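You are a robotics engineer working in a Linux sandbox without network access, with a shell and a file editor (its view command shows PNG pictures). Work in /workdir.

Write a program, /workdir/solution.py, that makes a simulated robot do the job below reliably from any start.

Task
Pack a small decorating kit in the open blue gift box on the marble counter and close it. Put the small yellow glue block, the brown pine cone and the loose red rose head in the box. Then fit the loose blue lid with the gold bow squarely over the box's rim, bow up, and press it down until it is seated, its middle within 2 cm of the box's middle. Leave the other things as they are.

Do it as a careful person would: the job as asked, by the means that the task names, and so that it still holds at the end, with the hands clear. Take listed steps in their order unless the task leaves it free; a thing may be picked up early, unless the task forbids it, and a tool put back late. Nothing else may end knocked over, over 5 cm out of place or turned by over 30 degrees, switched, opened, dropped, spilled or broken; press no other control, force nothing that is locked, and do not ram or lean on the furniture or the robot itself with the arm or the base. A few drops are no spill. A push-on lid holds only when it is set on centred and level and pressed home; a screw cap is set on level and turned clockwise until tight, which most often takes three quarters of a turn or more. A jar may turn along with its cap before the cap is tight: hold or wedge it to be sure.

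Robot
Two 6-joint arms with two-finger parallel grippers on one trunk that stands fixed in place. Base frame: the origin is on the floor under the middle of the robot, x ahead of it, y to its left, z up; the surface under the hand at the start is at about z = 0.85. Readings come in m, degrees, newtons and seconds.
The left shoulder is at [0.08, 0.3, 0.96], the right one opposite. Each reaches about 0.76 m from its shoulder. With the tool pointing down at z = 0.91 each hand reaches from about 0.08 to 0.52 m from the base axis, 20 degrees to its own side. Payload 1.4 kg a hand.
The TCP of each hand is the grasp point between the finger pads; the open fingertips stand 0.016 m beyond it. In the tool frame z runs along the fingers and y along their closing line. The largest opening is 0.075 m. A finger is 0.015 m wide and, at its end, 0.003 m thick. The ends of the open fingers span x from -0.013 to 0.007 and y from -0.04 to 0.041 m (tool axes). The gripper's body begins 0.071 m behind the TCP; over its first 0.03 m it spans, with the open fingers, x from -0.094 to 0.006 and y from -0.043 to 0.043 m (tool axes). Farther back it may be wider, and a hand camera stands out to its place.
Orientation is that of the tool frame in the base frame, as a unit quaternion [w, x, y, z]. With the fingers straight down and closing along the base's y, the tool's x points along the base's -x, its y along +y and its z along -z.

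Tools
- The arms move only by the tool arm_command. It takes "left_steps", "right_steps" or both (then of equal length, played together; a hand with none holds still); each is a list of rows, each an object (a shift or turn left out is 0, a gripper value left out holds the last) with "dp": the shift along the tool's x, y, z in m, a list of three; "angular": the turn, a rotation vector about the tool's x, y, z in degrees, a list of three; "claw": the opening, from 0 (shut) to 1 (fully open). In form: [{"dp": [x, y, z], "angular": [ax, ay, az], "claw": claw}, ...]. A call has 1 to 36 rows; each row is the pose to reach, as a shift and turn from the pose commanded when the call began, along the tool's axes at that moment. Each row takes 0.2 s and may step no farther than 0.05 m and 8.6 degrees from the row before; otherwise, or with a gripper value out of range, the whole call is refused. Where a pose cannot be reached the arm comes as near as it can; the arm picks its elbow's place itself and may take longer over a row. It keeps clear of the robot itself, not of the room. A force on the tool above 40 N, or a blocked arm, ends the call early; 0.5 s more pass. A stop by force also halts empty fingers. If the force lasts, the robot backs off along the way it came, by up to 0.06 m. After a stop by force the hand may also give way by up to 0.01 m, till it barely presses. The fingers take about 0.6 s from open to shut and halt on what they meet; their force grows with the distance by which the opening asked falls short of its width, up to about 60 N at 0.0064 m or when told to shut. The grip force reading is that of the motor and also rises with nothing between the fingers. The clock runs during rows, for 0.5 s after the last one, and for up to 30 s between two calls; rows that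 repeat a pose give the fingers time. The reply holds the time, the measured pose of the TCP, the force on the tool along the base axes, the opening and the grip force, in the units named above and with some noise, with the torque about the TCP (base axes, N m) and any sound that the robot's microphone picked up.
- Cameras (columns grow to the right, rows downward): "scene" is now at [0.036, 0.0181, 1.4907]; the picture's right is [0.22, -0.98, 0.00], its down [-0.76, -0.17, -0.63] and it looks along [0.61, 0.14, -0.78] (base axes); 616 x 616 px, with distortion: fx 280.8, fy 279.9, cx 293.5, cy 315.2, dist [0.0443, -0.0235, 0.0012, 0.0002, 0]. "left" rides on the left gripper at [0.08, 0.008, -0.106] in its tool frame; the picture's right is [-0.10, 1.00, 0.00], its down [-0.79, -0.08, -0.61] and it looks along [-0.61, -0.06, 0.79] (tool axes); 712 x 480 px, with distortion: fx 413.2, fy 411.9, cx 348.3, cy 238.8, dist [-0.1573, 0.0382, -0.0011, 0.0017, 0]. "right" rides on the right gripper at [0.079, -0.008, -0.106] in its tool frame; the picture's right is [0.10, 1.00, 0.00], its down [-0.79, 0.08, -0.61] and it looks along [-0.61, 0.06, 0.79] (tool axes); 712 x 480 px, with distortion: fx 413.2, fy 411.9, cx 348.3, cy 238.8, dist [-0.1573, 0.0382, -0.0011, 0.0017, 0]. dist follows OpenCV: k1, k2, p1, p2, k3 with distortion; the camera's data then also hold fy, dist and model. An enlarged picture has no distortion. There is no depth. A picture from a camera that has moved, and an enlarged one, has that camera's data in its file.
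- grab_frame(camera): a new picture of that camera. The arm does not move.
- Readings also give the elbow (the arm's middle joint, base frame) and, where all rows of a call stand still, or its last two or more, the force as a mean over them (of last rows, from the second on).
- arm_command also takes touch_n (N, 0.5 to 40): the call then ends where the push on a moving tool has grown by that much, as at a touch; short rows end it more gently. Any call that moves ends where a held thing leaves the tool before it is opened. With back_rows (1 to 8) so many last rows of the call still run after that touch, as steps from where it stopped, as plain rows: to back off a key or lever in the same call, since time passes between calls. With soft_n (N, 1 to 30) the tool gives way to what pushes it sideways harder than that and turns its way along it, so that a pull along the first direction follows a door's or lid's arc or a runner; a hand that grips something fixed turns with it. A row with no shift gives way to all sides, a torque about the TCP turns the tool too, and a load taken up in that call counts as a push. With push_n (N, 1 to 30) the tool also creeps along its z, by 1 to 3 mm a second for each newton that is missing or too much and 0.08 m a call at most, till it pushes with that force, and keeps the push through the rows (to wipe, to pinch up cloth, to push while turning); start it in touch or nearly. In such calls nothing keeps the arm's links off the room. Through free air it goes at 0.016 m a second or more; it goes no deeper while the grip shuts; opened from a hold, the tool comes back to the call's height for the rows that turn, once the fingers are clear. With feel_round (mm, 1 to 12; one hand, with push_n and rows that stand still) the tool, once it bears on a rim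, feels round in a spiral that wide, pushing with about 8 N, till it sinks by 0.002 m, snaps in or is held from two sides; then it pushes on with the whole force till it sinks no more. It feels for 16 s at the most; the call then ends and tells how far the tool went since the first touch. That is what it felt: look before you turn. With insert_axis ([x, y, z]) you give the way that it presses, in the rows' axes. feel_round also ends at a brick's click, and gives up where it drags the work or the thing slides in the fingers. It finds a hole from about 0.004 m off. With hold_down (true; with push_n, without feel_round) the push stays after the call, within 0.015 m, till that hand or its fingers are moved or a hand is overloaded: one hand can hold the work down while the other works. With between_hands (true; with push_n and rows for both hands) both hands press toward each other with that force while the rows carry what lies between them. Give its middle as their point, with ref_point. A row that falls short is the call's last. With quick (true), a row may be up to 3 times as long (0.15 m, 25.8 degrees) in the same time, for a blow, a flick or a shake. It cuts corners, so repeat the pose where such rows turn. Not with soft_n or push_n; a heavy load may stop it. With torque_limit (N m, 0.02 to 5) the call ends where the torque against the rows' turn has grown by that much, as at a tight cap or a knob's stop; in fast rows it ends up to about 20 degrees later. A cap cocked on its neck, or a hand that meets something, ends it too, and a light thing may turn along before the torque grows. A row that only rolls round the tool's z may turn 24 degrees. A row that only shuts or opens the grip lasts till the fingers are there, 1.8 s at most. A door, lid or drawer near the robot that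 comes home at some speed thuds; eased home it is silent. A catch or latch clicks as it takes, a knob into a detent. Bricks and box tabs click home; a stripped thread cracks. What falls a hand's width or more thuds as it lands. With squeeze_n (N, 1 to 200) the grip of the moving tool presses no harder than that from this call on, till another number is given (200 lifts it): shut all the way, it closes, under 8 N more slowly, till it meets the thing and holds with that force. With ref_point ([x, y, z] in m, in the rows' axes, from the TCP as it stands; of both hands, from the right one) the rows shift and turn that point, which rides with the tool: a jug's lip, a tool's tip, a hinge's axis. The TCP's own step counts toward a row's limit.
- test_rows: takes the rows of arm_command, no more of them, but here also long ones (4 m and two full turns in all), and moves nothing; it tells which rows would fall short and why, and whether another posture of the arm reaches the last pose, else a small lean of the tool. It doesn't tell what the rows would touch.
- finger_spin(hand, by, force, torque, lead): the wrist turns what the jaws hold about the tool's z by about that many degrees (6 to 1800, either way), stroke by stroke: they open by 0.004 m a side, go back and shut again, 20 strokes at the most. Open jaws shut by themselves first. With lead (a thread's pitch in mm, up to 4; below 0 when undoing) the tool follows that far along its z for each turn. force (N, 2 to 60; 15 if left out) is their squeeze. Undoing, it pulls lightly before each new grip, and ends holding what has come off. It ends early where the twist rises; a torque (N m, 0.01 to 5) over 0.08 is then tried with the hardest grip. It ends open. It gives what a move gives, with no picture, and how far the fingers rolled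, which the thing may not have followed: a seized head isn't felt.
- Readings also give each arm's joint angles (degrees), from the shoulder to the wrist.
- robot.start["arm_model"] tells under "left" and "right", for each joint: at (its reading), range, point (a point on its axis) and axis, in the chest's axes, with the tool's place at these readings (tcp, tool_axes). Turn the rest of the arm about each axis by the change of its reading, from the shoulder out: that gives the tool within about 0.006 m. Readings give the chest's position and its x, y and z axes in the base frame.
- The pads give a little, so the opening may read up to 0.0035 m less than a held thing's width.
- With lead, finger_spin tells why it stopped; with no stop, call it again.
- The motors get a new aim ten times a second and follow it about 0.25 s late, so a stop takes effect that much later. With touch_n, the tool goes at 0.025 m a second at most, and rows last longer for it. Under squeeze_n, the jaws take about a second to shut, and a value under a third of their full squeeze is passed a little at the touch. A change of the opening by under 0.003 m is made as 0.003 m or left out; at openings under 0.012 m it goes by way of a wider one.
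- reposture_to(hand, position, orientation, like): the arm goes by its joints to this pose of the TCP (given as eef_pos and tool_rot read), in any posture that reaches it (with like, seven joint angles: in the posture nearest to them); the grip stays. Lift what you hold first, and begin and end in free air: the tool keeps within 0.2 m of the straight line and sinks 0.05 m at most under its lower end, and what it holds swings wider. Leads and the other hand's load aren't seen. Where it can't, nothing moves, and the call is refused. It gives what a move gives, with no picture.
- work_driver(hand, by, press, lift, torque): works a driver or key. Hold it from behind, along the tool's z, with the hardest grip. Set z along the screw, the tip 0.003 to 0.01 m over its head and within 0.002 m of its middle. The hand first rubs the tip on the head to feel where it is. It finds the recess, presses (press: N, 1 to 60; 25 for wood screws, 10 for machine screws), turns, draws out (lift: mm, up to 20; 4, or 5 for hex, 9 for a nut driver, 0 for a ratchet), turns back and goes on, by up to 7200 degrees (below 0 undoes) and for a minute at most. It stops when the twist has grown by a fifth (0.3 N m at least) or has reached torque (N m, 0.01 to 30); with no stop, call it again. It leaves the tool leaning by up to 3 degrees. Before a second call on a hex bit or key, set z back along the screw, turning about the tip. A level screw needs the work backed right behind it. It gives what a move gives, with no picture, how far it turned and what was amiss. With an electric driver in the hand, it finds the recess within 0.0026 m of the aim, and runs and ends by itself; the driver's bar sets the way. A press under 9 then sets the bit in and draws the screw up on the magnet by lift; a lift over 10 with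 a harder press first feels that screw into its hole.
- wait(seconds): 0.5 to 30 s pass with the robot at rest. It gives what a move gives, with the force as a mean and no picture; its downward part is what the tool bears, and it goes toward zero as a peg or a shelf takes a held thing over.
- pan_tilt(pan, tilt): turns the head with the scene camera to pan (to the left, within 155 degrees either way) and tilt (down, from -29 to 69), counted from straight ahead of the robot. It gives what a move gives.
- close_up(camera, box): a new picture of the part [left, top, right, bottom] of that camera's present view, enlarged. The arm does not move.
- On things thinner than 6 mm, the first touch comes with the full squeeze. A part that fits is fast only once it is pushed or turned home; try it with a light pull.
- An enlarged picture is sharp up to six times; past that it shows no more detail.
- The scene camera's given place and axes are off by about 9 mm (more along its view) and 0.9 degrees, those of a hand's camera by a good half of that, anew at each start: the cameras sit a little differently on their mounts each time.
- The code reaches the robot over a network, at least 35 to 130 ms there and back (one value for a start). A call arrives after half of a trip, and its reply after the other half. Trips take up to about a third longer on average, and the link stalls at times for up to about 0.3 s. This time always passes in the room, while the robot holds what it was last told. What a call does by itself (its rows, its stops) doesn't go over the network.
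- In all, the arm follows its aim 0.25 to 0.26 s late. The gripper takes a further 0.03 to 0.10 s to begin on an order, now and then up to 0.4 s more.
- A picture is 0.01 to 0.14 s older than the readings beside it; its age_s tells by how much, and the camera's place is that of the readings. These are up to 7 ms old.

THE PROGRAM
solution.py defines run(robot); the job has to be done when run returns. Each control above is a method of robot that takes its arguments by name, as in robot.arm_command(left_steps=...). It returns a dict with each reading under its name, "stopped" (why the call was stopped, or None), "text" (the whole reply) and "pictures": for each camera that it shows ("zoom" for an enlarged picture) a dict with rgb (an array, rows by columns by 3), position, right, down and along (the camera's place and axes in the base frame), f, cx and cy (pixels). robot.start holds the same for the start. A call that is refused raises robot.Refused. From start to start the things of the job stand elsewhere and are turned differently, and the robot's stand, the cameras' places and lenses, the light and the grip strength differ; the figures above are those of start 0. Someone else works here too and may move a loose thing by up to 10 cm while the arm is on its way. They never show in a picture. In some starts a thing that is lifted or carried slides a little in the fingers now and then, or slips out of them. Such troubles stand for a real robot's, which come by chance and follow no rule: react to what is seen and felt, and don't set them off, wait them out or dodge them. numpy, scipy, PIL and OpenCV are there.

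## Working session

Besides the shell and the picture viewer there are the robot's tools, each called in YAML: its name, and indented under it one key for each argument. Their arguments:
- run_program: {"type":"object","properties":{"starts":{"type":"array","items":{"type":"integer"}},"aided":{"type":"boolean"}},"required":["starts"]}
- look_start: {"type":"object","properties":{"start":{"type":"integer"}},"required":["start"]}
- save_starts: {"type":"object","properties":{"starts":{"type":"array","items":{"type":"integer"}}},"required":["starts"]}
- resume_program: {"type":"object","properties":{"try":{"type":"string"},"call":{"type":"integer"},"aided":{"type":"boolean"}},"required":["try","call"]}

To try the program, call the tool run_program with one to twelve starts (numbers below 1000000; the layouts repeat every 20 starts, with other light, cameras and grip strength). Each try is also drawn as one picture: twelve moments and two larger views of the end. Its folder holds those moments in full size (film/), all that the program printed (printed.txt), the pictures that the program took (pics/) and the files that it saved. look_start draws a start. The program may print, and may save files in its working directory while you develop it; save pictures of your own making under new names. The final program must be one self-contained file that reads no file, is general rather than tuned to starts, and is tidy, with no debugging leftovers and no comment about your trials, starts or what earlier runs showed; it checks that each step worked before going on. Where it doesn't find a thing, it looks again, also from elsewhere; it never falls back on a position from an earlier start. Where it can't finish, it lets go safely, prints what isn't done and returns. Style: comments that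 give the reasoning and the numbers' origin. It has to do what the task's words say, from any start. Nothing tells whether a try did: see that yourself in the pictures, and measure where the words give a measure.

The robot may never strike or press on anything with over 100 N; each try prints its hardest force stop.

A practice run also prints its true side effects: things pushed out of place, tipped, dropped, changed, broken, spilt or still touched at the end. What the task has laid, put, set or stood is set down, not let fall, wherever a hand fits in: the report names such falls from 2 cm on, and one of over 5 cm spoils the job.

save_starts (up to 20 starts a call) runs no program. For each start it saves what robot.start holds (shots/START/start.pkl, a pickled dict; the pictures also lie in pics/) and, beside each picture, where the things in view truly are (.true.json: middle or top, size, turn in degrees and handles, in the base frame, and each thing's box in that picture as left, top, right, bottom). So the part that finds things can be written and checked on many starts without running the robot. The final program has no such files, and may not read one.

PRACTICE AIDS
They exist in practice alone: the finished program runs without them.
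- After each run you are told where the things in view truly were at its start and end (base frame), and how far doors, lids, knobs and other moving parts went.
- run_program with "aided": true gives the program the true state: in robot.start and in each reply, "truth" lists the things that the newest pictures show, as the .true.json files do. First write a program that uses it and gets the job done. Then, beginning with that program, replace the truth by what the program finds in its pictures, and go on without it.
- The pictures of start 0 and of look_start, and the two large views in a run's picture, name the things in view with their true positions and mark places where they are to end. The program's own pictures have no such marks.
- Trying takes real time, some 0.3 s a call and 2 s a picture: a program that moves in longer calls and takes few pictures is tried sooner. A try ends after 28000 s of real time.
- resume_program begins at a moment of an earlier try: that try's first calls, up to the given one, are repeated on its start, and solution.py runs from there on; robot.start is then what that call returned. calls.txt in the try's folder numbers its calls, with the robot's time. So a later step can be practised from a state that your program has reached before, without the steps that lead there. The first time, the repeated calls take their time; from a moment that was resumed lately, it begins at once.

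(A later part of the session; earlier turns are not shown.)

```bash
cd /workdir && cat src/e_arm.py
```

```text
# ---------------------------------------------------------------- moving an arm

class Trouble(Exception):
    """A step did not work; the message says what was seen or felt."""


class Arm:
    """One arm. Its methods take true poses; the joints' offsets and friction are hidden here."""

    # Friction lets each joint lag this far behind its command, either way.
    PLAY = np.array([0.18, 0.65, 0.48, 0.35, 0.27, 0.27]) * DEGREE

    # The joints' stiffness in N m a radian, from their lag under a known load.
    STIFFNESS = np.array([80, 80, 80, 10, 10, 10])

    # Fingers that are shut this far hold nothing: the thinnest load, the bow's knot, reads 15 mm.
    EMPTY = 0.01

    def __init__(self, robot, side, belief):
        self.robot, self.side, self.belief = robot, side, belief
        self.link = Linkage(robot.start, side)
        self.take(robot.start)
        self.command, self.play, self.bias = self.read, np.zeros(6), np.zeros(6)
        self.eye = inverse(self.read) @ camera_pose(robot.start["pictures"][side])
        self.load, self.marble, self.tips = None, None, {-1: [], 1: []}
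        # The spreads cover the errors that the robot's description gives.
        belief.reset(side, np.r_[np.array([1, 1.5, 1.5, 3, 2.5, 2.5]) * DEGREE, [0.004] * 3])
        belief.reset(side + " eye", np.repeat([0.004, 0.4 * DEGREE], 3))

    def take(self, reply):
        rot = Rotation.from_quat(np.roll(reply[self.side + "_tool_rot"], -1)).as_matrix()
        self.read = frame(rot, reply[self.side + "_eef_pos"])
        self.width = reply[self.side + "_width"]

    def pose(self, posture):
        """The true tool pose at a posture as the motors read it."""
        error = self.belief[self.side]
        return shifted(self.link.pose(posture + error[:6]), error[6:])

    def posture(self, pose):
        """The posture that the motors read at a true tool pose."""
        error = self.belief[self.side]
        return self.link.posture(shifted(pose, -error[6:])) - error[:6]

    @property
    def tool(self):
        return self.pose(self.link.posture(self.read))

    @property
    def mount(self):
        return nudged(self.eye, self.belief[self.side + " eye"])

    def pieces(self):
        """The hand and the arm as convex pieces in the base frame."""
        tool, joints = self.tool, self.link.joints(self.link.posture(self.read))
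        ball = block(*[(-LINK_RADIUS, LINK_RADIUS)] * 3)
        return ([carry(tool, piece) for piece in finger_pieces(self.width) + [BODY]],
                [carry(tool, piece) for piece in (MOTOR, STALK, CAMERA)]
                + [np.r_[first + ball, last + ball] for first, last in zip(joints, joints[1:])])

    def view(self, picture=None):
        """A picture from the hand's camera. The first ones also show where that really sits."""
        picture = picture or self.robot.grab_frame(camera=self.side)["pictures"][self.side]
        posture = self.link.posture(camera_pose(picture) @ inverse(self.eye))
        view = View(picture, lambda: self.pose(posture) @ self.mount, self.marble)
        self.marble = view.marble
        for sign, found in self.tips.items():
            if self.width > OPEN - 0.001 and len(found) < 2:
                pixel = find_tip(view, self.pose(posture), sign)
                found += [] if pixel is None else [pixel]
                if len(found) == 2 and norm(found[0] - found[1]) > 2:    # one of them is wrong
                    del found[0]
                elif len(found) == 2:
                    self.belief.learn(lambda: view.project(fingertip(sign), self.mount) - pixel, 5)
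        return view

    def send(self, commands, claw=None, **options):
        """Plays commanded poses as rows. Gives the reason if the robot stopped early."""
        # A row may step 0.05 m and 8.6 degrees at most, so longer steps are split.
        marks = np.r_[[self.command], commands]
        steps = difference(marks[1:], marks[:-1])
        sizes = np.maximum(norm(steps[:, :3]) / 0.048, norm(steps[:, 3:]) / (8 * DEGREE))
        commands = np.concatenate([between(first, last, int(size) + 2)[1:]
                                   for first, last, size in zip(marks, marks[1:], sizes)])
        for first in range(0, len(commands), 36):
            part = commands[first:first + 36]
            rows = [{"dp": step[:3].tolist(), "angular": np.degrees(step[3:]).tolist()}
                    for step in difference(inverse(self.command) @ part, np.eye(4))]
            if claw is not None:
                rows[0]["claw"] = claw
            reply = self.robot.arm_command(**{self.side + "_steps": rows}, **options)
            self.reply = reply  #DEV
            self.take(reply)
            self.command = part[-1]
            if reply["stopped"] or "out of reach" in reply["text"]:
                # The robot has then set the command to where the tool is.
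                self.command, self.play = self.read, np.zeros(6)
                return reply["stopped"] or "a pose was out of reach"
        return None

    def move(self, poses, pace=0.03, gain=0.25, **options):
        """Goes through poses, about `pace` metres a row, easing in and out.

        A joint that reverses gets its play added to the command, so the tool stays on the way.
        Of the lag at the end, the share `gain` corrects later moves: it is partly sag and partly
        chance, and where the tool may touch something it tells nothing.
        """
        marks = np.r_[[self.link.posture(self.read)], self.posture(np.reshape(poses, (-1, 4, 4)))]
        way = self.link.pose(marks)
        steps = difference(way[1:], way[:-1])
        at = np.r_[0, np.cumsum(np.maximum(norm(steps[:, :3]) / pace, norm(steps[:, 3:]) / 0.1))]
        eased = at[-1] * (1 - np.cos(np.linspace(0, np.pi, int(1.5 * at[-1]) + 3))) / 2
        postures = np.stack([np.interp(eased, at, joint) for joint in marks.T], 1)
        plays = [self.play]
        for step in np.diff(postures, axis=0):
            plays.append(np.clip(plays[-1] + 6 * step, -self.PLAY, self.PLAY))
        commands = self.link.pose((postures + plays + self.bias)[1:])
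        self.play = plays[-1]
        stopped = self.send(np.r_[commands, commands[-1:]], **options)
        now = self.link.posture(self.read)
        if gain and not stopped:
            # A joint that hardly moved may be anywhere within its play.
            lag = self.link.posture(self.command) - now - self.bias
            self.play = np.where(abs(now - marks[0]) > DEGREE, self.play,
                                 np.clip(lag, -self.PLAY, self.PLAY))
            self.bias = np.clip(self.bias + gain * (lag - self.play), -2 * DEGREE, 2 * DEGREE)
        # The joints' offsets drift a little with the posture.
        self.belief.loosen(self.side, np.sqrt(abs(now - marks[0]).max())
                           * np.r_[[0.25 * DEGREE] * 6, [0.0008] * 3])
        return stopped

    def go(self, poses, pace=0.03, **options):
        """A move that has to get through, and with the load if there is one."""
        stopped = self.move(poses, pace, **options)
        if stopped:
            raise Trouble(f"the {self.side} arm {stopped.split(';')[0]}")
        if self.load and self.width < self.EMPTY:
            raise Trouble(f"the {self.load.name} has left the fingers")

    def settle(self, goal, within=0.0015):
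        for _ in range(4):
            error = difference(goal, self.tool)
            if norm(error[:3]) + 0.03 * norm(error[3:]) < within:
                break
            self.go(goal, gain=0.8)

    def press(self, pose, force):
        """Pushes straight down at a pose; a force of 0 ends the push.

        The wrist is eight times softer than the arm, so a command that merely lay deeper would
        push aslant. Each joint is instead commanded ahead by its own share of the load.
        """
        posture = self.posture(pose)
        torque = -force * jacobian(lambda step: self.pose(posture + step)[2, 3], 6)[1]
        self.play = np.sign(torque) * self.PLAY
        goal = posture + self.bias + self.play + torque / self.STIFFNESS
        now = self.link.posture(self.command)
        count = int(abs(goal - now).max() / (2 * DEGREE)) + 2
        self.send(self.link.pose(np.linspace(now, goal, count + 1)[np.r_[1:count + 1, count, count]]))

    def open(self, width=OPEN):
        self.send(np.array([self.command] * 2), claw=min(width / OPEN, 1.0))

    def shut(self, squeeze):
        """Closes until the fingers have come to rest."""
        for _ in range(4):
            before = self.width
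            self.send(np.array([self.command] * 3), claw=0.0, squeeze_n=squeeze)
            if abs(self.width - before) < 0.001:
                break

    @property
    def held(self):
        """The load's pose in the tool's axes."""
        return inverse(self.tool) @ self.load.pose if self.load else None

    def hold(self, thing, held):
        self.load = thing
        thing.free(self.tool @ held, 0.003, self)

    def release(self, width):
        """Opens the fingers, and gives the thing that was their load."""
        thing, self.load = self.load, None
        thing.free(thing.pose, 0.005)
        self.open(width)
        return thing
```

```bash
cd /workdir && cat src/d_vis.py src/g_eyes.py
```

```text
# ---------------------------------------------------------------- pictures

def camera_pose(picture):
    """A picture's camera as the robot tells it (x right, y down, z along)."""
    axes = np.stack([picture["right"], picture["down"], picture["along"]], 1)
    return frame(Rotation.from_matrix(axes).as_matrix(), picture["position"])


class View:
    """A picture with its lens; `camera` gives the camera's pose under the present belief.

    Light and colour cast are judged against `marble`, the counter's colour in this camera.
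    """

    def __init__(self, picture, camera, marble=None):
        self.rgb = cv2.GaussianBlur(np.float32(picture["rgb"])[..., :3], (0, 0), 0.8)
        self.focal = np.array([picture["f"], picture.get("fy", picture["f"])])
        self.centre = np.array([picture["cx"], picture["cy"]])
        self.lens = np.array(picture.get("dist", np.zeros(5)), float)
        self.camera, self.pose = camera, camera()
        self.cool = self.rgb[..., 2] - self.rgb[..., 0]
        self.hidden = np.zeros(self.cool.shape, np.float32)
        self.marble = self.counter_colour() if marble is None else marble

    def project(self, points, pose=None):
        """Pixels of points; those behind or far beside the camera land outside the picture."""
        pose = self.pose if pose is None else pose
        local = (np.asarray(points) - pose[:3, 3]) @ pose[:3, :3]
        x, y = np.moveaxis(local[..., :2] / np.maximum(local[..., 2:], 1e-3), -1, 0)
        k1, k2, p1, p2 = self.lens[:4]
        r2 = np.minimum(x * x + y * y, 3.0)
        gain = 1 + k1 * r2 + k2 * r2 * r2
        bent = vectors(x * gain + 2 * p1 * x * y + p2 * (r2 + 2 * x * x),
                       y * gain + p1 * (r2 + 2 * y * y) + 2 * p2 * x * y)
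        return np.clip(bent, -10, 10) * self.focal + self.centre

    def on_level(self, pixel, height):
        """Where the ray through a pixel meets a level plane."""
        flat = cv2.undistortPointsIter(np.reshape((pixel - self.centre) / self.focal, (1, 1, 2)),
                                       np.eye(3), self.lens, None, None, (3, 30, 1e-8))
        ray, eye = self.pose[:3, :3] @ np.r_[flat.ravel(), 1], self.pose[:3, 3]
        return eye + ray * (height - eye[2]) / min(ray[2], -1e-3)

    def eye_in(self, pose):
        return carry(inverse(pose), [self.pose[:3, 3]])[0]

    def sample(self, layer, pixels, outside=0.0):
        pixels = np.asarray(pixels, np.float32)
        flat = pixels.reshape(-1, 2)
        padded = np.resize(flat, (-(-len(flat) // 512), 512, 2))     # OpenCV limits a map's sides
        values = cv2.remap(layer, padded, None, cv2.INTER_LINEAR,
                           borderMode=cv2.BORDER_CONSTANT, borderValue=outside)
        return values.ravel()[:len(flat)].reshape(pixels.shape[:-1])

    def hide(self, pieces):
        """Marks what convex pieces cover, with a few pixels to spare, as the hidden part."""
        mask = np.zeros(self.cool.shape, np.uint8)
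        for piece in pieces:
            ahead = piece[(piece - self.pose[:3, 3]) @ self.pose[:3, 2] > 0.02]
            if len(ahead):
                cv2.fillConvexPoly(mask, cv2.convexHull(np.int32(self.project(ahead))), 1)
        self.hidden = np.float32(cv2.dilate(mask, np.ones((9, 9))))

    def counter_colour(self):
        """The median of the beige pixels on the counter; None if too little of it is in view."""
        pixels = self.project(vectors(*np.mgrid[0.46:0.8:0.01, -0.4:0.5:0.01], TABLE))
        red, green, blue = rgb = np.array([self.sample(self.rgb[..., k], pixels) for k in range(3)])
        beige = (red > green) & (green > 1.12 * blue) & (red < 1.9 * blue) & (green > 70)
        return np.median(rgb[:, beige], 1) if beige.sum() > 150 else None

    def front_edge(self):
        """The x of the counter's front edge: one slab's thickness behind the dark slats under it."""
        xs, ys = np.arange(0.28, 0.6, 0.002), np.arange(-0.35, 0.3, 0.004)
        pixels = self.project(vectors(xs[:, None], ys, TABLE), self.camera())
        light = self.sample(self.rgb[..., 1], pixels)
        return xs[np.argmax(np.percentile(light, 75, axis=1) > 0.75 * self.marble[1])] + 0.022

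    def colour(self, name):
        """A layer that is 1 where a pixel has a colour, -1 where not, and 0 where it can't be told.

        The ramps lie midway to the look-alikes.
        """
        marble = np.float32([160, 140, 110] if self.marble is None else self.marble)
        red, green, blue = np.moveaxis(np.log((self.rgb + 8) / (marble + 8)), -1, 0)
        if name == "blue":          # but not the teal of a tape dispenser
            sure, maybe = ramp(blue - red, 0.35, 0.6) * ramp(2 * green - red - blue, 0.25, 0.05), 0
        elif name == "yellow":      # neither a leaf's green nor red; glare or deep shade may hide it
            hue = abs(red - green - 0.12)
            sure = (ramp((red + green) / 2 - blue, 0.1, 0.28) * ramp(hue, 0.32, 0.22)
                    * ramp(red, -0.75, -0.4))
            maybe = np.maximum(ramp(red, 0.15, 0.3), ramp(red - blue, 0.08, 0.2) * ramp(hue, 0.5, 0.4))
        elif name == "brown":       # dark and warm, but not red; its glints look like a shadow
            maybe = ramp(green, -0.2, -0.5) * ramp(red - blue, -0.2, 0) * ramp(red - green, 0.8, 0.6)
            sure = maybe * ramp(red - green, 0.12, 0.24)
        else:                       # the rose's green sepals may lie before its red
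            sure = ramp(red - green, 0.55, 0.9) * ramp(red, -1.2, -0.8)
            maybe = ramp(green - red, 0.03, 0.12) * ramp(green - blue, 0.1, 0.25)
        return np.maximum(2 * sure, maybe + sure) - 1


class Match:
    """The best match of a shape in any of some poses, each slid by up to `reach` metres.

    `score` is the mean of the colour's layer within the outline, less the colour that spills into
    a band round it; `seen` is the share of the outline that is not hidden.
    """

    def __init__(self, view, layer, shape, poses, reach):
        self.score, self.seen, self.shape, self.pose = 0.0, 0.0, shape, poses[len(poses) // 2]
        middles = carry(poses, [shape.high / 2 * UP])[:, 0]
        centre = view.project(middles[0])
        # The picture is resampled so that the thing spans 48 cells.
        cell = max(abs(view.project(carry(poses, shape.hull)) - centre).max(), 1) / 24
        slide = int(min(reach * view.focal[0] / norm(middles[0] - view.pose[:3, 3]) / cell, 150)) + 1
        steps = np.arange(-32 - slide, 33 + slide) * cell
        grid = centre + vectors(steps, steps[:, None])
        window = view.sample(layer, grid)
        if window.max() < 0.5:
            return
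        # What can't be told counts as the colour where it lies between cells that have it.
        closed = cv2.morphologyEx(window.clip(0), cv2.MORPH_CLOSE, np.ones((15, 15)))
        window = np.dstack([window + closed * (1 - abs(window)), window.clip(0)])
        for pose, middle in zip(poses, middles):
            inside, origin = np.zeros((65, 65), np.uint8), view.project(middle)
            for value, pieces in zip((1, 0), shape.patches(view.eye_in(pose))):
                for piece in pieces:
                    cells = (view.project(carry(pose, piece)) - origin) / cell + 32
                    cv2.fillConvexPoly(inside, cv2.convexHull(np.int32(16 * cells)), value, 8, 4)
            band = cv2.dilate(inside, np.ones((9, 9))) - inside
            kernel = np.dstack([inside / max(inside.sum(), 1), band / -max(float(band.sum()), 1)])
            scores = cv2.matchTemplate(window, np.float32(kernel), cv2.TM_CCORR)
            _, score, _, (u, v) = cv2.minMaxLoc(scores)
            if score > self.score:
                covered = view.sample(view.hidden, grid[v:v + 65, u:u + 65][inside > 0], 1.0)
                self.score, self.seen, self.pixel = score, 1 - covered.mean(), grid[v + 32, u + 32]
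                self.pose = shifted(pose, view.on_level(self.pixel, middle[2]) - middle)


def match_edges(view, thing, pose, reach):
    """Looks up to `reach` pixels to either side of each model edge for the end of the blue.

    Gives the model points that found it, the pixels where, the normals, and how many were in view.
    """
    rows = thing.edges(view.eye_in(pose))
    rows = rows[view.sample(view.hidden, view.project(carry(pose, rows[:, :3])), 1.0) < 0.1]
    points, thin = rows[:, :3], ~rows[:, 6:].any(1)
    if not len(rows):
        return points, None, None, 0
    pixels, ahead, inward = (view.project(carry(pose, points + 0.001 * step))
                             for step in (0, rows[:, 3:6], rows[:, 6:]))
    tangents = (ahead - pixels) / (norm(ahead - pixels)[:, None] + 1e-9)
    normals = tangents[:, ::-1] * [1, -1]
    normals[np.sum(normals * (inward - pixels), 1) < 0] *= -1
    steps = np.arange(-reach - 4.5, reach + 4.6, 0.5)
    track = pixels[:, None] + steps[:, None] * normals[:, None]
    cool = sum(view.sample(view.cool, track + side * tangents[:, None], np.nan)
               for side in (-1.5, 0, 1.5)) / 3
    # A thin rim is a ridge over 4 pixels to either side, any other edge a step over 1.
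    ridge = cool[:, 8:-8] - (cool[:, :-16] + cool[:, 16:]) / 2
    answer = np.nan_to_num(np.where(thin[:, None], ridge, cool[:, 10:-6] - cool[:, 6:-10]))
    answer[view.sample(view.hidden, track[:, 8:-8], 1.0) > 0.1] = 0
    steps = steps[8:-8]
    best = np.argmax((answer * (1 - 0.4 * (steps / reach) ** 2))[:, 1:-1], 1) + 1
    before, peak, after = (answer[np.arange(len(best)), best + k] for k in (-1, 0, 1))
    good = (peak > 8) & (peak >= np.maximum(before, after))       # 8 levels: above the grain
    offset = steps[best] + 0.25 * (before - after) / np.minimum(before - 2 * peak + after, -1e-6)
    found = pixels + offset[:, None] * normals
    return points[good], found[good], normals[good], len(points)


class Fit:
    """The pose of the box or the lid, refined on its edges in a view.

    `share` is the part of the edges in view that the picture bears out, `count` their number,
    `weight` the information matrix of the pose (for nudged steps, at one pixel of noise).
    """

    def __init__(self, view, thing, pose, reach=14):
        guess, prior = pose, np.repeat([0.01, 0.05], 3) ** -2.0
        self.pose, self.share, self.count, self.weight = pose, 0.0, 0, np.zeros((6, 6))
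        for width in (reach, 0.7 * reach, 0.5 * reach, max(reach / 3, 3), 3, 2, 2):
            points, found, normals, total = match_edges(view, thing, pose, width)
            if len(points) < 12:
                return
            for _ in range(3):
                miss, slope = jacobian(lambda step: np.sum(
                    (view.project(carry(nudged(pose, step), points)) - found) * normals, 1), 6)
                trust = 1 / (1 + (3 * miss / width) ** 2) / max(width / 3, 1) ** 2
                weight = slope.T @ (slope * trust[:, None])
                pull = slope.T @ (trust * miss) + prior * difference(pose, guess)
                pose = nudged(pose, -np.linalg.solve(weight + np.diag(prior), pull))
        self.pose, self.weight = pose, weight
        self.count = int(np.sum(abs(miss) < 1))
        self.share = self.count / total


def fingertip(sign):
    """The corner of an open finger that its hand's camera sees as the tip, in tool axes."""
    return np.array([0.007, sign * (OPEN / 2 + 0.00125), 0.014])


def find_tip(view, tool, sign):
    """The pixel of an open fingertip, or None where something dark behind it spoils its outline."""
    tip, root = view.project(carry(tool, [fingertip(sign), [0, sign * (OPEN / 2 + 0.004), -0.035]]))
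    light = view.rgb.mean(2) + 3 * np.maximum(view.cool + 5, 0)       # blue counts as light
    (u, v), (left, top) = np.int32(root), np.int32(tip) - 50
    dark = np.percentile(light[v - 15:v + 15, u - 15:u + 15], 70)
    back = min(np.median(light[top:top + 40, left + 20:left + 80]), 3 * dark)
    mask = np.zeros(light.shape, np.uint8)
    window = np.s_[top:, min(left, u - 20):max(left + 100, u + 20)]
    mask[window] = light[window] < (dark + back) / 2
    labels = cv2.connectedComponents(cv2.morphologyEx(mask, cv2.MORPH_OPEN, np.ones((5, 5))))[1]
    if not labels[v, u] or back < 1.5 * dark:
        return None
    rows, columns = np.nonzero(labels == labels[v, u])
    below = rows - rows.min()
    widths = np.array([np.sum(below == k) for k in (5, 15, 30)])
    if np.any(abs(widths - [12.5, 21.5, 33.5]) > [3, 4, 6]):          # the taper of a clean tip
        return None
    return np.array([columns[below < 8].mean(), rows.min()])


# ---------------------------------------------------------------- keeping track of the things

class Eyes:
    """Takes pictures, finds the things in them and passes what they show to the belief."""

    def __init__(self, robot, belief, arms, things):
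        self.robot, self.belief, self.arms, self.things = robot, belief, arms, things
        self.box = things[0]
        self.whole, self.marble = None, None
        # The spreads cover the error of the scene camera's mount, as the robot's description has it.
        belief.reset("head", np.r_[0.006, 0.006, 0.009, [0.6 * DEGREE] * 3])

    def head_view(self, picture):
        told = camera_pose(picture)
        view = View(picture, lambda: told @ nudged(np.eye(4), self.belief["head"]), self.marble)
        self.marble = view.marble
        return view

    def wide(self):
        self.whole = self.head_view(self.robot.grab_frame(camera="scene")["pictures"]["scene"])
        if self.marble is None:
            raise Trouble("the marble counter is not in view")
        return self.whole

    @property
    def edge(self):
        return self.whole.front_edge()

    def close(self, point, radius=0.125):
        """An enlarged scene picture of what lies round a point."""
        view, pose = self.whole, self.whole.camera()
        half = radius * view.focal[0] / norm(point - pose[:3, 3])
        size = np.array(view.cool.shape[::-1])
        centre = np.clip(view.project(point, pose), half + 1, size - half - 1)
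        box = np.int32(np.r_[centre - half, centre + half]).tolist()
        return self.head_view(self.robot.close_up(camera="scene", box=box)["pictures"]["zoom"])

    def at_box(self, thing):
        """Whether a thing is believed to be in, on or over the box."""
        return (thing is not self.box and thing.anchor is not None and self.box.anchor is not None
                and self.box.contains(thing.middle))

    def layer(self, view, thing, anywhere=False):
        """Hides what stands before a thing in a view, and gives the layer of its colour."""
        view.pose = view.camera()
        eye, pieces = view.pose[:3, 3], []
        for arm in self.arms:
            gripper, rest = arm.pieces()
            own = norm(eye - arm.tool[:3, 3]) < 0.16
            pieces += gripper if own else gripper + rest
        for other in self.things:
            if other is thing or other.anchor is None:
                continue
            walls, trimmings = other.patches(view.eye_in(other.pose))
            if anywhere:
                before = [other.hull] + trimmings
            elif other is self.box and thing.pose[2, 3] > TABLE + 0.05:
                before = []
            elif other is self.box and self.at_box(thing):
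                before = walls
            elif other.packed or norm(other.middle - eye) < norm(thing.middle - eye):
                before = [other.hull] + trimmings
            else:
                before = []
            # Packed items are much smaller than the box and the lid, and lie behind their edges.
            if not (thing.edges and other.packed and not other.edges):
                pieces += [carry(other.pose, piece) for piece in before]
        if not thing.edges and not thing.holder:       # the slats under the counter are brown too
            near = self.edge - np.array([0.005, 0.2])
            pieces += [block(near, (y, y + 0.1), [TABLE]) for y in np.arange(-0.6, 0.6, 0.1)]
        view.hide(pieces)
        return view.colour(thing.colour) * (1 - view.hidden)

    def match(self, view, thing, reach):
        """The best match of any way in which a thing may lie; None if it is too poor."""
        layer, matches = self.layer(view, thing), []
        ways = [(thing.shape, 0.015)] if thing.holder else product(thing.shapes, (0.015, reach))
        for shape, width in ways:
            # The outline changes with the place, so the wide search is followed by a narrow one.
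            match = Match(view, layer, shape, shape.spins(thing.pose, 10 * DEGREE), width)
            match = Match(view, layer, shape, shape.spins(match.pose, 4 * DEGREE), 0.01)
            say("  match", thing.name, type(shape).__name__, width, round(match.score, 2), round(match.seen, 2), (match.pose - thing.pose)[:2, 3] * 1000)  #DEV
            # A part of the outline is enough to bear out the belief, but not to overturn it.
            new = shape is not thing.shape or norm((match.pose - thing.pose)[:2, 3]) > 0.03
            if match.seen > (0.7 if new else 0.4) and match.score > 0.45 * match.seen:
                matches.append(match)
        # From some sides two ways of lying look alike, so a new one has to be clearly better.
        return max(matches, key=lambda m: m.score + 0.1 * (m.shape is thing.shape), default=None)

    def sight(self, view, thing, reach=0.11):
        """Looks for a thing within `reach` of where it should be, and learns from it if it is there."""
        before = thing.pose
        measure = self.by_edges if thing.edges else self.by_outline
        miss, pose = measure(view, thing, reach)
        if not miss:
            return False
        if not self.belief.learn(miss, 6):
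            # Too far off to be an error of the cameras: the thing has been moved, or has slid.
            say("  MOVED", thing.name, (pose[:3, 3] - before[:3, 3]) * 1000, miss())  #DEV
            resting = not thing.holder and before[2, 3] < TABLE + 0.006
            if resting:
                thing.stand(pose, height=before[2, 3])
            if not (resting and self.belief.learn(miss, 10)):
                if thing is self.box:
                    thing.stand(before, 0.01)
                    return False
                thing.free(pose if thing.edges else before, 0.01, thing.holder)
                self.belief.learn(miss)
            for item in self.things[2:]:
                if thing is self.box and item.packed:       # the box takes its contents along
                    item.stand(thing.pose @ inverse(before) @ item.pose, 0.01, TABLE + BOX_FLOOR)
        thing.sure = True
        say("  saw", thing.name, thing.pose[:3, 3] * 1000, round(np.degrees(yaw_of(thing.pose)), 1), "moved", (thing.pose - before)[:3, 3] * 1000, "miss", miss())  #DEV
        return True

    def by_outline(self, view, item, reach):
        """The measurement that an item's outline gives, and the pose that it suggests."""
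        match = self.match(view, item, reach)
        if not match:
            return None, None
        if match.shape is not item.shape:
            say("  SHAPE", type(match.shape).__name__)  #DEV
            item.shape = match.shape
            item.stand(match.pose, height=item.pose[2, 3])
        # An outline gives the middle to about 1.5 mm, less well where part of it is hidden.
        spread = 0.0015 * view.focal[0] / norm(item.middle - view.pose[:3, 3]) / match.seen**3

        def miss():
            turned = wrapped(yaw_of(item.pose) - yaw_of(match.pose), min(item.period or np.pi, np.pi))
            return np.r_[(view.project(item.middle, view.camera()) - match.pixel) / spread,
                         bool(item.period and not item.holder) * turned / (8 * DEGREE)]

        return miss, match.pose

    def by_edges(self, view, thing, reach):
        """The same from the edges of the box or the lid, if enough of them show."""
        self.layer(view, thing)
        if view.eye_in(thing.pose)[2] < thing.high + 0.03:
            return None, None            # seen edge-on, its outline says too little
        match = None if thing.holder else self.match(view, thing, reach)
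        starts = [thing.pose] + ([match.pose] if match else [])
        fit = max((Fit(view, thing, start, pixels) for start in starts for pixels in (20, 8)),
                  key=lambda fit: fit.count)
        # A fit may cling to a wrong edge, so a poor one is tried again from poses round it.
        for _ in range(2):
            if 0.2 < fit.share < 0.7:
                steps = np.diag(np.repeat([0.008, 8 * DEGREE], 3))
                fit = max([fit] + [Fit(view, thing, start)
                                   for start in nudged(fit.pose, np.r_[steps, -steps])],
                          key=lambda fit: fit.count)
        say("  fit", thing.name, round(fit.share, 2), fit.count)  #DEV
        # Half of the edges bear out a belief. More must fit elsewhere: box and lid are much alike.
        known = thing.sure and norm((fit.pose - thing.pose)[:3, 3]) < 0.025
        if fit.count < (20 if known else 50) or fit.share < (0.5 if known else 0.6):
            return None, None
        # Neighbouring edge points err alike, so they count as 0.5 px; the model itself is good
        # to 0.3 mm, 0.2 degrees and, as to the distance that its size gives, 0.3 per cent.
        floor = np.diag(np.repeat([0.0003, 0.2 * DEGREE], 3) ** 2)
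        ray = 0.003 * (fit.pose - view.pose)[:3, 3]
        floor[:3, :3] += np.outer(ray, ray)
        weights, axes = np.linalg.eigh(fit.weight)
        cov = 0.25 * axes / weights.clip(1) @ axes.T + floor
        root, taken = np.linalg.inv(np.linalg.cholesky(cov)), view.pose
        # Of the turns that look alike, the one nearest to the belief is meant.
        off = yaw_of(inverse(fit.pose) @ thing.pose)
        pose = fit.pose @ frame(turn(2, off - wrapped(off, thing.period)))
        return lambda: root @ difference(taken @ inverse(view.camera()) @ thing.pose, pose), pose

    def search(self, view, thing, at_box=True):
        """Looks for a thing all over the part of the counter within reach, and then at the box.

        If it is not found, the belief about it stays.
        """
        layer = self.layer(view, thing, anywhere=True)
        edge = self.edge
        grid = product(edge + np.arange(0.04, 0.4, 0.08), np.arange(-0.44, 0.53, 0.08))
        matches = [Match(view, layer, shape, shape.spins(standing(x, y, 0), 10 * DEGREE), 0.05)
                   for (x, y), shape in product(grid, thing.shapes)]
        if at_box and thing.edges and thing is not self.box and self.box.anchor is not None:
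            matches += [Match(view, layer, thing.shape, poses, 0.05)
                        for poses in thing.leanings(self.box.pose)]
        matches.sort(key=lambda match: -match.score)
        say("  search", thing.name, [(round(m.score, 2), (m.pose[:2, 3] * 1000).round().tolist()) for m in matches[:3]])  #DEV
        guesses = []
        for match in matches:
            if match.score > 0.25 and all(norm((match.pose - guess)[:2, 3]) > 0.03 for guess in guesses):
                guesses.append(match.pose)
        del guesses[3:]
        if at_box and thing is not self.box and self.box.anchor is not None:
            guesses.append(shifted(self.box.pose, thing.on_box * UP))
        before = None if thing.anchor is None else thing.pose
        for guess in guesses:
            if guess[2, 3] > TABLE + 0.006:
                thing.free(guess, 0.01)
            else:
                thing.stand(guess, height=guess[2, 3])
            near = self.close(thing.middle) if view is self.whole else view
            if self.sight(near, thing, 0.06) and (at_box or not self.at_box(thing)):
                return True
        if guesses and before is None:
            thing.anchor = None
        elif guesses:
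            thing.stand(before, 0.01, before[2, 3])
        return False
```

```bash
cd /workdir && cat src/f_plan.py
```

```text
# ---------------------------------------------------------------- planning

FINGER_POINTS = wire(finger_pieces(0.002), 0.015)
BODY_POINTS = wire([BODY], 0.02)
OUTER_POINTS = wire([MOTOR, STALK, CAMERA], 0.025)
RISE = 0.125        # a way up from a grip is this high, which takes a load over the box's rim
WAY = np.array([0, 0.1, 0.22, 0.36, 0.5, 0.65, 0.8, 1])


def away(link, poses, amount, lift, back, side, lean):
    """Poses moved up, back toward the arm's base and sideways, and leant outward, by an amount."""
    outward = turn(2, link.bearing(poses[..., :3, 3]))
    shift = outward @ vectors(-back * amount, side * amount, lift * amount)[..., None]
    rot = outward @ turn(1, -lean * amount) @ np.swapaxes(outward, -1, -2)
    return frame(rot @ poses[..., :3, :3], poses[..., :3, 3] + shift[..., 0])


def way_up(link, pose, back, side, lean):
    """The way from a grip into free air, for one grip or many.

    It begins square to the closing line, so that the fingers slide past what lies between them.
    """
    pose = pose[..., None, :, :]
    way = away(link, pose, WAY, RISE, *(np.asarray(part)[..., None] for part in (back, side, lean)))
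    closing = pose[..., :3, 1]
    across = np.sum((way - pose)[..., :3, 3] * closing, -1) * ramp(WAY, 0.7, 0.25)
    return shifted(way, -across[..., None] * closing)


def in_sight(cameras, box, points):
    """Which points a hand's camera sees past the box's walls, for one pose of it or many."""
    x, y, z = np.moveaxis(carry(inverse(cameras), points), -1, 0)
    framed = (abs(x) < 0.7 * z) & (-0.45 * z < y) & (y < -0.1 * z)       # clear of the fingers
    return framed & past_walls(cameras[..., :3, 3], box, points)


def past_walls(eyes, box, points):
    """Whether the lines from low points up to an eye cross none of the box's walls."""
    points, eyes = carry(inverse(box.pose), points), carry(inverse(box.pose), eyes[..., None, :])
    to_rim = (eyes - points) * (BOX_HIGH - points[:, 2:]) / (eyes - points)[..., 2:]
    inside = [abs(points + share * to_rim)[..., :2].max(-1) < BOX_HALF for share in (0, 0.3, 0.6, 1)]
    return np.all(inside, 0) | ~np.any(inside, 0)


class Planner:
    """Chooses poses and ways for an arm, among the things as they are now believed to stand.

    Costs are about 1 for a mild drawback; one over FAILS means a touch or a pose out of reach.
    """

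    FAILS = 12

    def __init__(self, arm, things, area, edge):
        self.arm, self.link, self.edge = arm, arm.link, edge
        self.solids = {}
        self.waiting = sum(not thing.packed for thing in things if not thing.edges) - 1
        for thing in things:
            if thing.anchor is not None and not thing.holder:
                self.solids[thing.name] = (thing.pose, thing.half, thing.corner, thing.high)
                if thing.name == Lid.name:
                    self.solids["bow"] = (thing.pose, [0.015, 0.043], 0.01, BOW[:, 2].max())
        # The other things on the counter are not modelled. They stand round the area where the
        # job's things were seen, so all that lies 0.11 m beyond or beside it counts as 0.1 m high.
        (_, right), (far, left) = area
        for name, place in (("far", (far + 0.61, 0)), ("right", (0.85, right - 0.61)),
                            ("left", (0.85, left + 0.65))):
            self.solids[name] = (standing(*place, 0), [0.5, 0.5], 0.0, 0.1)
        # Within that area the counter is sure to be there to set something down on.
        self.spots = [(edge + 0.08, max(far, edge + 0.15)), (right, left), (-np.pi, np.pi)]

    def gap(self, points, skip=(), inside=False):
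        """The least distance of points from the solids; with `inside`, the box is hollow.

        The counter's height is known far better than the rest, so it gets 8 mm of credit.
        """
        x, y, z = np.moveaxis(np.float32(points), -1, 0)
        gap = z - np.float32(TABLE + inside * BOX_FLOOR - 0.008)
        for name, (pose, half, corner, high) in self.solids.items():
            hollow = inside and name == Box.name
            if name in skip:
                continue
            near = z < float(pose[2, 3] + abs(pose[2, :3]) @ np.r_[half, high]) + 0.03
            if not hollow:
                size = norm(half) + 0.03
                near &= (abs(x - float(pose[0, 3])) < size) & (abs(y - float(pose[1, 3])) < size)
            local = carry(inverse(pose), np.c_[x[near], y[near], z[near]])
            u, v = (abs(local[:, :2]) - half + corner).T
            flat = np.where((u > 0) & (v > 0), np.hypot(u, v), np.maximum(u, v)) - corner
            flat, over = -flat - BOX_WALL if hollow else flat, local[:, 2] - high
            gap[near] = np.minimum(gap[near], np.where(
                (flat > 0) & (over > 0), np.hypot(flat, over), np.maximum(flat, over)))
        return gap.min(-1)

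    def strain(self, way, width, load=None, held=None, skip=(), inside=False, wanted=0.012):
        """The cost of each pose on ways, for coming near things or the ends of the arm's range.

        `held` is the pose of the load in the tool's axes; `skip` names solids that may be touched.
        """
        spread = np.sign(FINGER_POINTS) * [0, 0.5, 0]
        fingers = FINGER_POINTS + spread * (np.asarray(width)[..., None, None, None] - 0.002)
        postures = self.arm.posture(way)
        gaps = [self.gap(carry(way, fingers), skip, inside),
                self.gap(carry(way, BODY_POINTS), skip, inside),
                self.gap(carry(way, OUTER_POINTS)),
                self.gap(self.link.joints(postures)[..., 2:, :] - LINK_RADIUS * UP)]
        risk = 0
        if load:
            places = way @ held[..., None, :, :]
            gaps.append(self.gap(carry(places, load.bulk), skip, inside))
            # A load that is lost has to stay on the counter, and may roll about as far as it fell.
            reach = np.clip(places[..., 2, 3] - TABLE + 0.02, 0, 0.12)
            risk = 3 * np.square(np.maximum(self.edge + reach - places[..., 0, 3], 0) / 0.1)
        # Either square is 9 where nothing is left to spare.
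        return (np.square(3 * np.maximum(1 - np.min(gaps, 0) / wanted, 0))
                + np.square(3 * np.maximum(1 - self.link.room(postures) / 0.015, 0)) + risk)

    def route(self, goal):
        """A way from the tool to a goal: straight in the joints, and no higher than it has to be."""
        arm, along_way = self.arm, np.linspace(0, 1, 17)
        first, last = arm.posture(arm.tool), arm.posture(goal)
        straight = arm.pose(first + (1 - np.cos(np.pi * along_way))[:, None] / 2 * (last - first))
        hump, heights = np.sin(np.pi * along_way), straight[:, 2, 3] - straight[:, 2, 3].min()

        def ways(level, back, lean):
            lift = np.maximum(level[:, None] - heights, 0) * ramp(hump, 0, 0.55)
            way = away(self.link, straight, hump, 0, back[:, None], 0, lean[:, None])
            return shifted(way, lift[..., None] * UP)

        def cost(level, back, lean):
            strain = self.strain(ways(level, back, lean), arm.width, arm.load, arm.held, wanted=0.025)
            # The ends are given, so only what is worse than they are counts.
            allowed = np.maximum(strain[:, :1] * (1 - along_way) ** 4, strain[:, -1:] * along_way ** 4)
            return (np.maximum(strain - allowed, 0).max(1) + 5 * (level + abs(back)) + abs(lean)
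                    + 20 * bool(arm.load) * np.maximum(level - heights.max(), 0))

        if cost(*np.zeros((3, 1)))[0] < 0.3:
            return straight
        best, least = cheapest(cost, [(0, heights.max() + 0.15), (-0.06, 0.12), (-0.3, 0.6)], 12)
        if least > self.FAILS:
            raise Trouble(f"the {arm.side} arm has no free way")
        return ways(*best[:, None])[0]

    def lookout(self, point, slant):
        """A pose from which the hand's camera sees a point past the fingers.

        The hand is turned by about `slant` from the arm's plane.
        """
        def poses(turned, pitch, bank, distance):
            rot = pointing(self.link.bearing(point) + turned, pitch, bank)
            return frame(rot, point - (rot @ vectors(-0.033, 0, distance)[..., None])[..., 0])

        def cost(turned, pitch, bank, distance):
            strain = self.strain(poses(turned, pitch, bank, distance)[:, None], OPEN, wanted=0.04)
            return (strain[:, 0] + 4 * ((turned - slant) ** 2 + (pitch - 0.25) ** 2 + bank ** 2)
                    + 10 * distance)

        return poses(*cheapest(cost, [(-1.3, 1.3), (-0.3, 1.1), (-0.6, 0.6), (0.14, 0.25)], 20)[0])

    def peek(self, box, points):
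        """The pose from which the hand's camera sees most of some points in and round the box."""
        def poses(turned, pitch, bank, *shift):
            rot = pointing(self.link.bearing(box.middle) + turned, pitch, bank)
            return frame(rot, box.middle + vectors(*shift))

        def cost(*values):
            tools = poses(*values)
            unseen = 1 - in_sight(tools @ self.arm.mount, box, points).mean(1)
            return self.strain(tools[:, None], OPEN, wanted=0.03)[:, 0] + 10 * unseen

        ranges = [(-2.2, 2.2), (-0.5, 1.1), (-0.9, 0.9), (-0.1, 0.15), (-0.15, 0.15), (0.07, 0.25)]
        return poses(*cheapest(cost, ranges, 40)[0])

    # A way up is chosen by how far it goes back and sideways, and how much the hand leans out.
    WAY_RANGES = [(-0.02, 0.11), (-0.04, 0.04), (-0.1, 0.35)]

    def way_out(self):
        """The way up into free air from where the hand is."""
        arm, box = self.arm, self.solids.get(Box.name)
        inside = bool(box) and abs((inverse(box[0]) @ arm.tool)[:2, 3]).max() < BOX_HALF

        def cost(back, side, lean):
            strain = self.strain(way_up(self.link, arm.tool, back, side, lean), arm.width, arm.load,
                                 arm.held, inside=inside)
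            return strain.mean(1) + 30 * (side**2 + back**2) + 3 * lean**2

        ranges = [(-0.08, 0.11), (-0.05, 0.05), (-0.2, 0.5)]
        return way_up(self.link, arm.tool, *cheapest(cost, ranges, 15)[0])

    def set_down(self, wanted):
        """The way up from a free spot on the counter, near a wanted point, for the hand's load."""
        load, held = self.arm.load, self.arm.held

        def ways(x, y, yaw, *way):
            return way_up(self.link, standing(x, y, yaw) @ inverse(held), *way)

        def cost(x, y, yaw, back, side, lean):
            way = ways(x, y, yaw, back, side, lean)
            return (self.strain(way, OPEN, load, held, wanted=0.03).max(1) + 3 * lean**2
                    + 20 * np.hypot(x - wanted[0], y - wanted[1]) + 100 * (side**2 + back**2))

        return ways(*cheapest(cost, self.spots + self.WAY_RANGES, 30)[0])

    def picks(self, item, turned, pitch, bank, width, back, side, lean):
        """Ways up from grips on an item, and their costs."""
        heading = self.link.bearing(item.middle) + turned
        if item.period:
            heading = heading - wrapped(heading - yaw_of(item.pose), min(item.period, np.pi))
        rot = pointing(heading, pitch, bank)
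        # The middle of the pads goes to the item's waist, if the tips then clear the counter.
        point = np.r_[item.middle[:2], item.pose[2, 3] + item.waist] - rot @ [-0.003, 0, 0.004]
        tips = (rot[:, 2] * [0.006, 1, 0.016]).T
        lowest = point[:, 2] - abs(tips[0]) - abs(tips[1]) * width / 2 + tips[2]
        raised = np.maximum(item.pose[2, 3] + 0.004 - lowest, 0)
        way = way_up(self.link, frame(rot, point + raised[:, None] * UP), back, side, lean)
        cost = (self.strain(way, width, skip=[item.name]).max(1) + 0.4 * (turned**2 + pitch**2)
                + 0.5 * (bank / item.bank) ** 2 + (raised / 0.008) ** 2 + ((OPEN - width) / 0.015) ** 2
                + 100 * (side**2 + (back - RISE * np.sin(pitch)) ** 2) + 3 * lean**2)
        return way, cost

    def drops(self, item, box, held, u, v, turned, tip, bank, fall, back, side, lean):
        """Ways up from places in the box for an item with a given hold, and their costs."""
        upright = np.swapaxes(held[..., :3, :3], -1, -2)       # the tool, if the item stands
        heading = np.arctan2(upright[..., 1, 1], upright[..., 0, 1]) - np.pi / 2
        rot = (turn(2, self.link.bearing(box.middle) + turned) @ turn(0, bank) @ turn(1, -tip)
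               @ turn(2, -heading))
        sunk = (item.hull @ rot[:, 2].T).min(0)
        place = carry(box.pose, vectors(u, v, BOX_FLOOR + fall - sunk))
        way = way_up(self.link, frame(rot, place) @ inverse(held), back, side, lean)
        # The places farthest from the shoulder are filled first: they get shut in later.
        nearness = norm(box.middle[:2] - self.link.base[:2]) + 0.05 - norm(
            place[:, :2] - self.link.base[:2])
        cost = (self.strain(way, item.width + 0.008, item, held, [item.name], True, 0.008).max(1)
                + self.waiting * (10 * nearness + 40 * (0.06 - np.hypot(u, v))) + 0.2 * turned**2
                + (tip**2 + bank**2) / item.lean**2 + 3 * lean**2 + 50 * (side**2 + back**2))
        # A fall of 20 mm no longer counts as setting down; 12 mm leaves room for error.
        return way, cost + (fall / 0.006) ** 2 + (np.maximum(fall - 0.012, 0) / 0.003) ** 2

    def drop_ranges(self, item):
        return [(-0.042, 0.042), (-0.042, 0.042), (-1.9, 1.9), (-item.lean, 2 * item.lean),
                (-item.lean, item.lean), (0, 0.025)] + self.WAY_RANGES

    def pick(self, item, box):
        """A grip that also lets the item into the box: both costs, its own, its way up and opening."""
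        ranges = [(-1.9, 1.9), (-0.3, 0.95), (-item.bank, item.bank),
                  (2 * item.half[1] + 0.012, OPEN)] + self.WAY_RANGES

        def cost(*values):
            way, taking = self.picks(item, *values[:7])
            return taking + self.drops(item, box, inverse(way[:, 0]) @ item.pose, *values[7:])[1]

        best, least = cheapest_of_three(cost, ranges + self.drop_ranges(item), 80, 9)
        way, taking = self.picks(item, *best[:7, None])
        return least, taking[0], way[0], best[3]

    def drop(self, item, box, blocked):
        """The way up from the best place in the box for the item in the hand, and its cost.

        `blocked` lists places, in the box's frame, where the hand did not get down.
        """
        held = self.arm.held

        def cost(u, v, *values):
            return (self.drops(item, box, held, u, v, *values)[1]
                    + sum(10 * ramp(np.hypot(u - x, v - y), 0.025, 0) for x, y in blocked))

        best, least = cheapest_of_three(cost, self.drop_ranges(item), 50, 2)
        self.last = best  #DEV
        return self.drops(item, box, held, *best[:, None])[0][0], least

    def bow_ways(self, places, grips, load=None):
        """The cost of coming straight down to places of the lid, with grips on its bow."""
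        on_box = [Box.name] if places[0, 2, 3] > TABLE + 0.06 else []
        way = shifted((places @ grips)[:, None], np.array([0, HOVER / 2, HOVER])[:, None] * UP)
        return self.strain(way, OPEN, load, inverse(grips), [Lid.name, "bow"] + on_box).max(1)

    def lid_move(self, lid, source, target, pitch, end, twist):
        """The cost of taking the lid from one place to another.

        The open fingers may come down with a twist, since the lid turns to them as they shut.
        """
        grips = bow_grip(pitch, end)
        source = source @ frame(turn(2, twist))
        return (self.bow_ways(source, grips)
                + self.strain((source @ grips @ STAND_OFF)[:, None], OPEN)[:, 0]
                + self.bow_ways(target, grips, lid) + 2 * pitch**2 + 8 * twist**2)

    def closing(self, lid, box, source, quarter, *grip):
        """The cost of taking the lid onto the box, which the hook pushes 1 cm farther away."""
        outward = turn(2, self.link.bearing(box.middle))[:, 0]
        return self.lid_move(lid, source, shifted(seat(box, quarter), 0.01 * outward), *grip)

    GRIP_RANGES = [(-0.2, 1.1), (-0.49, 1.49), (-0.75, 0.75)]
    CLOSING_RANGES = [(-0.49, 3.49)] + GRIP_RANGES


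HOVER = 0.05            # height over its seat from which the lid comes down: 2 cm over the rim
STAND_OFF = frame(pos=(0, 0, -0.06))    # from here the hand's camera sees the whole lid


def bow_grip(pitch, end):
    """Tool poses on the bow's knot in the lid's frame, from either end of the bow.

    The pads close across the ribbon of the loops, and the tips stay 2.5 mm over the lid's top.
    """
    rot = pointing(BOW_SKEW + (np.round(end) - 0.5) * np.pi, pitch)
    point = -rot @ [-0.003, 0, 0.006]
    point[..., 2] = LID_HIGH + 0.0025 + 0.016 * np.cos(pitch) + 0.005 * abs(np.sin(pitch))
    return frame(rot, point)


def seat(box, quarter):
    """The pose of the seated lid, for a number of quarter turns."""
    return box.pose @ frame(turn(2, np.round(quarter) * np.pi / 2), LID_SEAT * UP)


def hook(seated, toward):
    """The lid's way onto the box, from above its seat, with the corner nearest to a point first.

    Coming straight down would need the lid within 1.5 mm. So it comes tilted by 9 degrees and
    6 mm wide, till that corner hangs 8 mm under the rim while the next ones are 7 mm over it.
    It then moves in until the skirt has pushed the light box 4 mm along, which squares the two,
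    and keeps it pushed while it is levelled. This forgives 6 mm of error every way.
    """
    out = np.r_[np.sign(carry(inverse(seated), [toward])[0, :2]), 0]
    corner, rim = LID_HALF * out, BOX_HIGH - LID_SEAT
    # Tilt in degrees, the corner's offset outward, and its height over the rim.
    stages = [(9, 0.006, 0.012), (9, 0.006, -0.008), (9, -0.0056, -0.008), (5, -0.0066, -0.013),
              (1, -0.0076, -0.017), (0, -0.007, -0.022), (0, -0.007, -rim)]
    steps = [np.r_[offset * out + (rim + height) * UP, tilt * DEGREE * np.cross(UP, out) / norm(out)]
             for tilt, offset, height in stages]
    return seated @ nudged(frame(pos=corner), steps) @ frame(pos=-corner)
```

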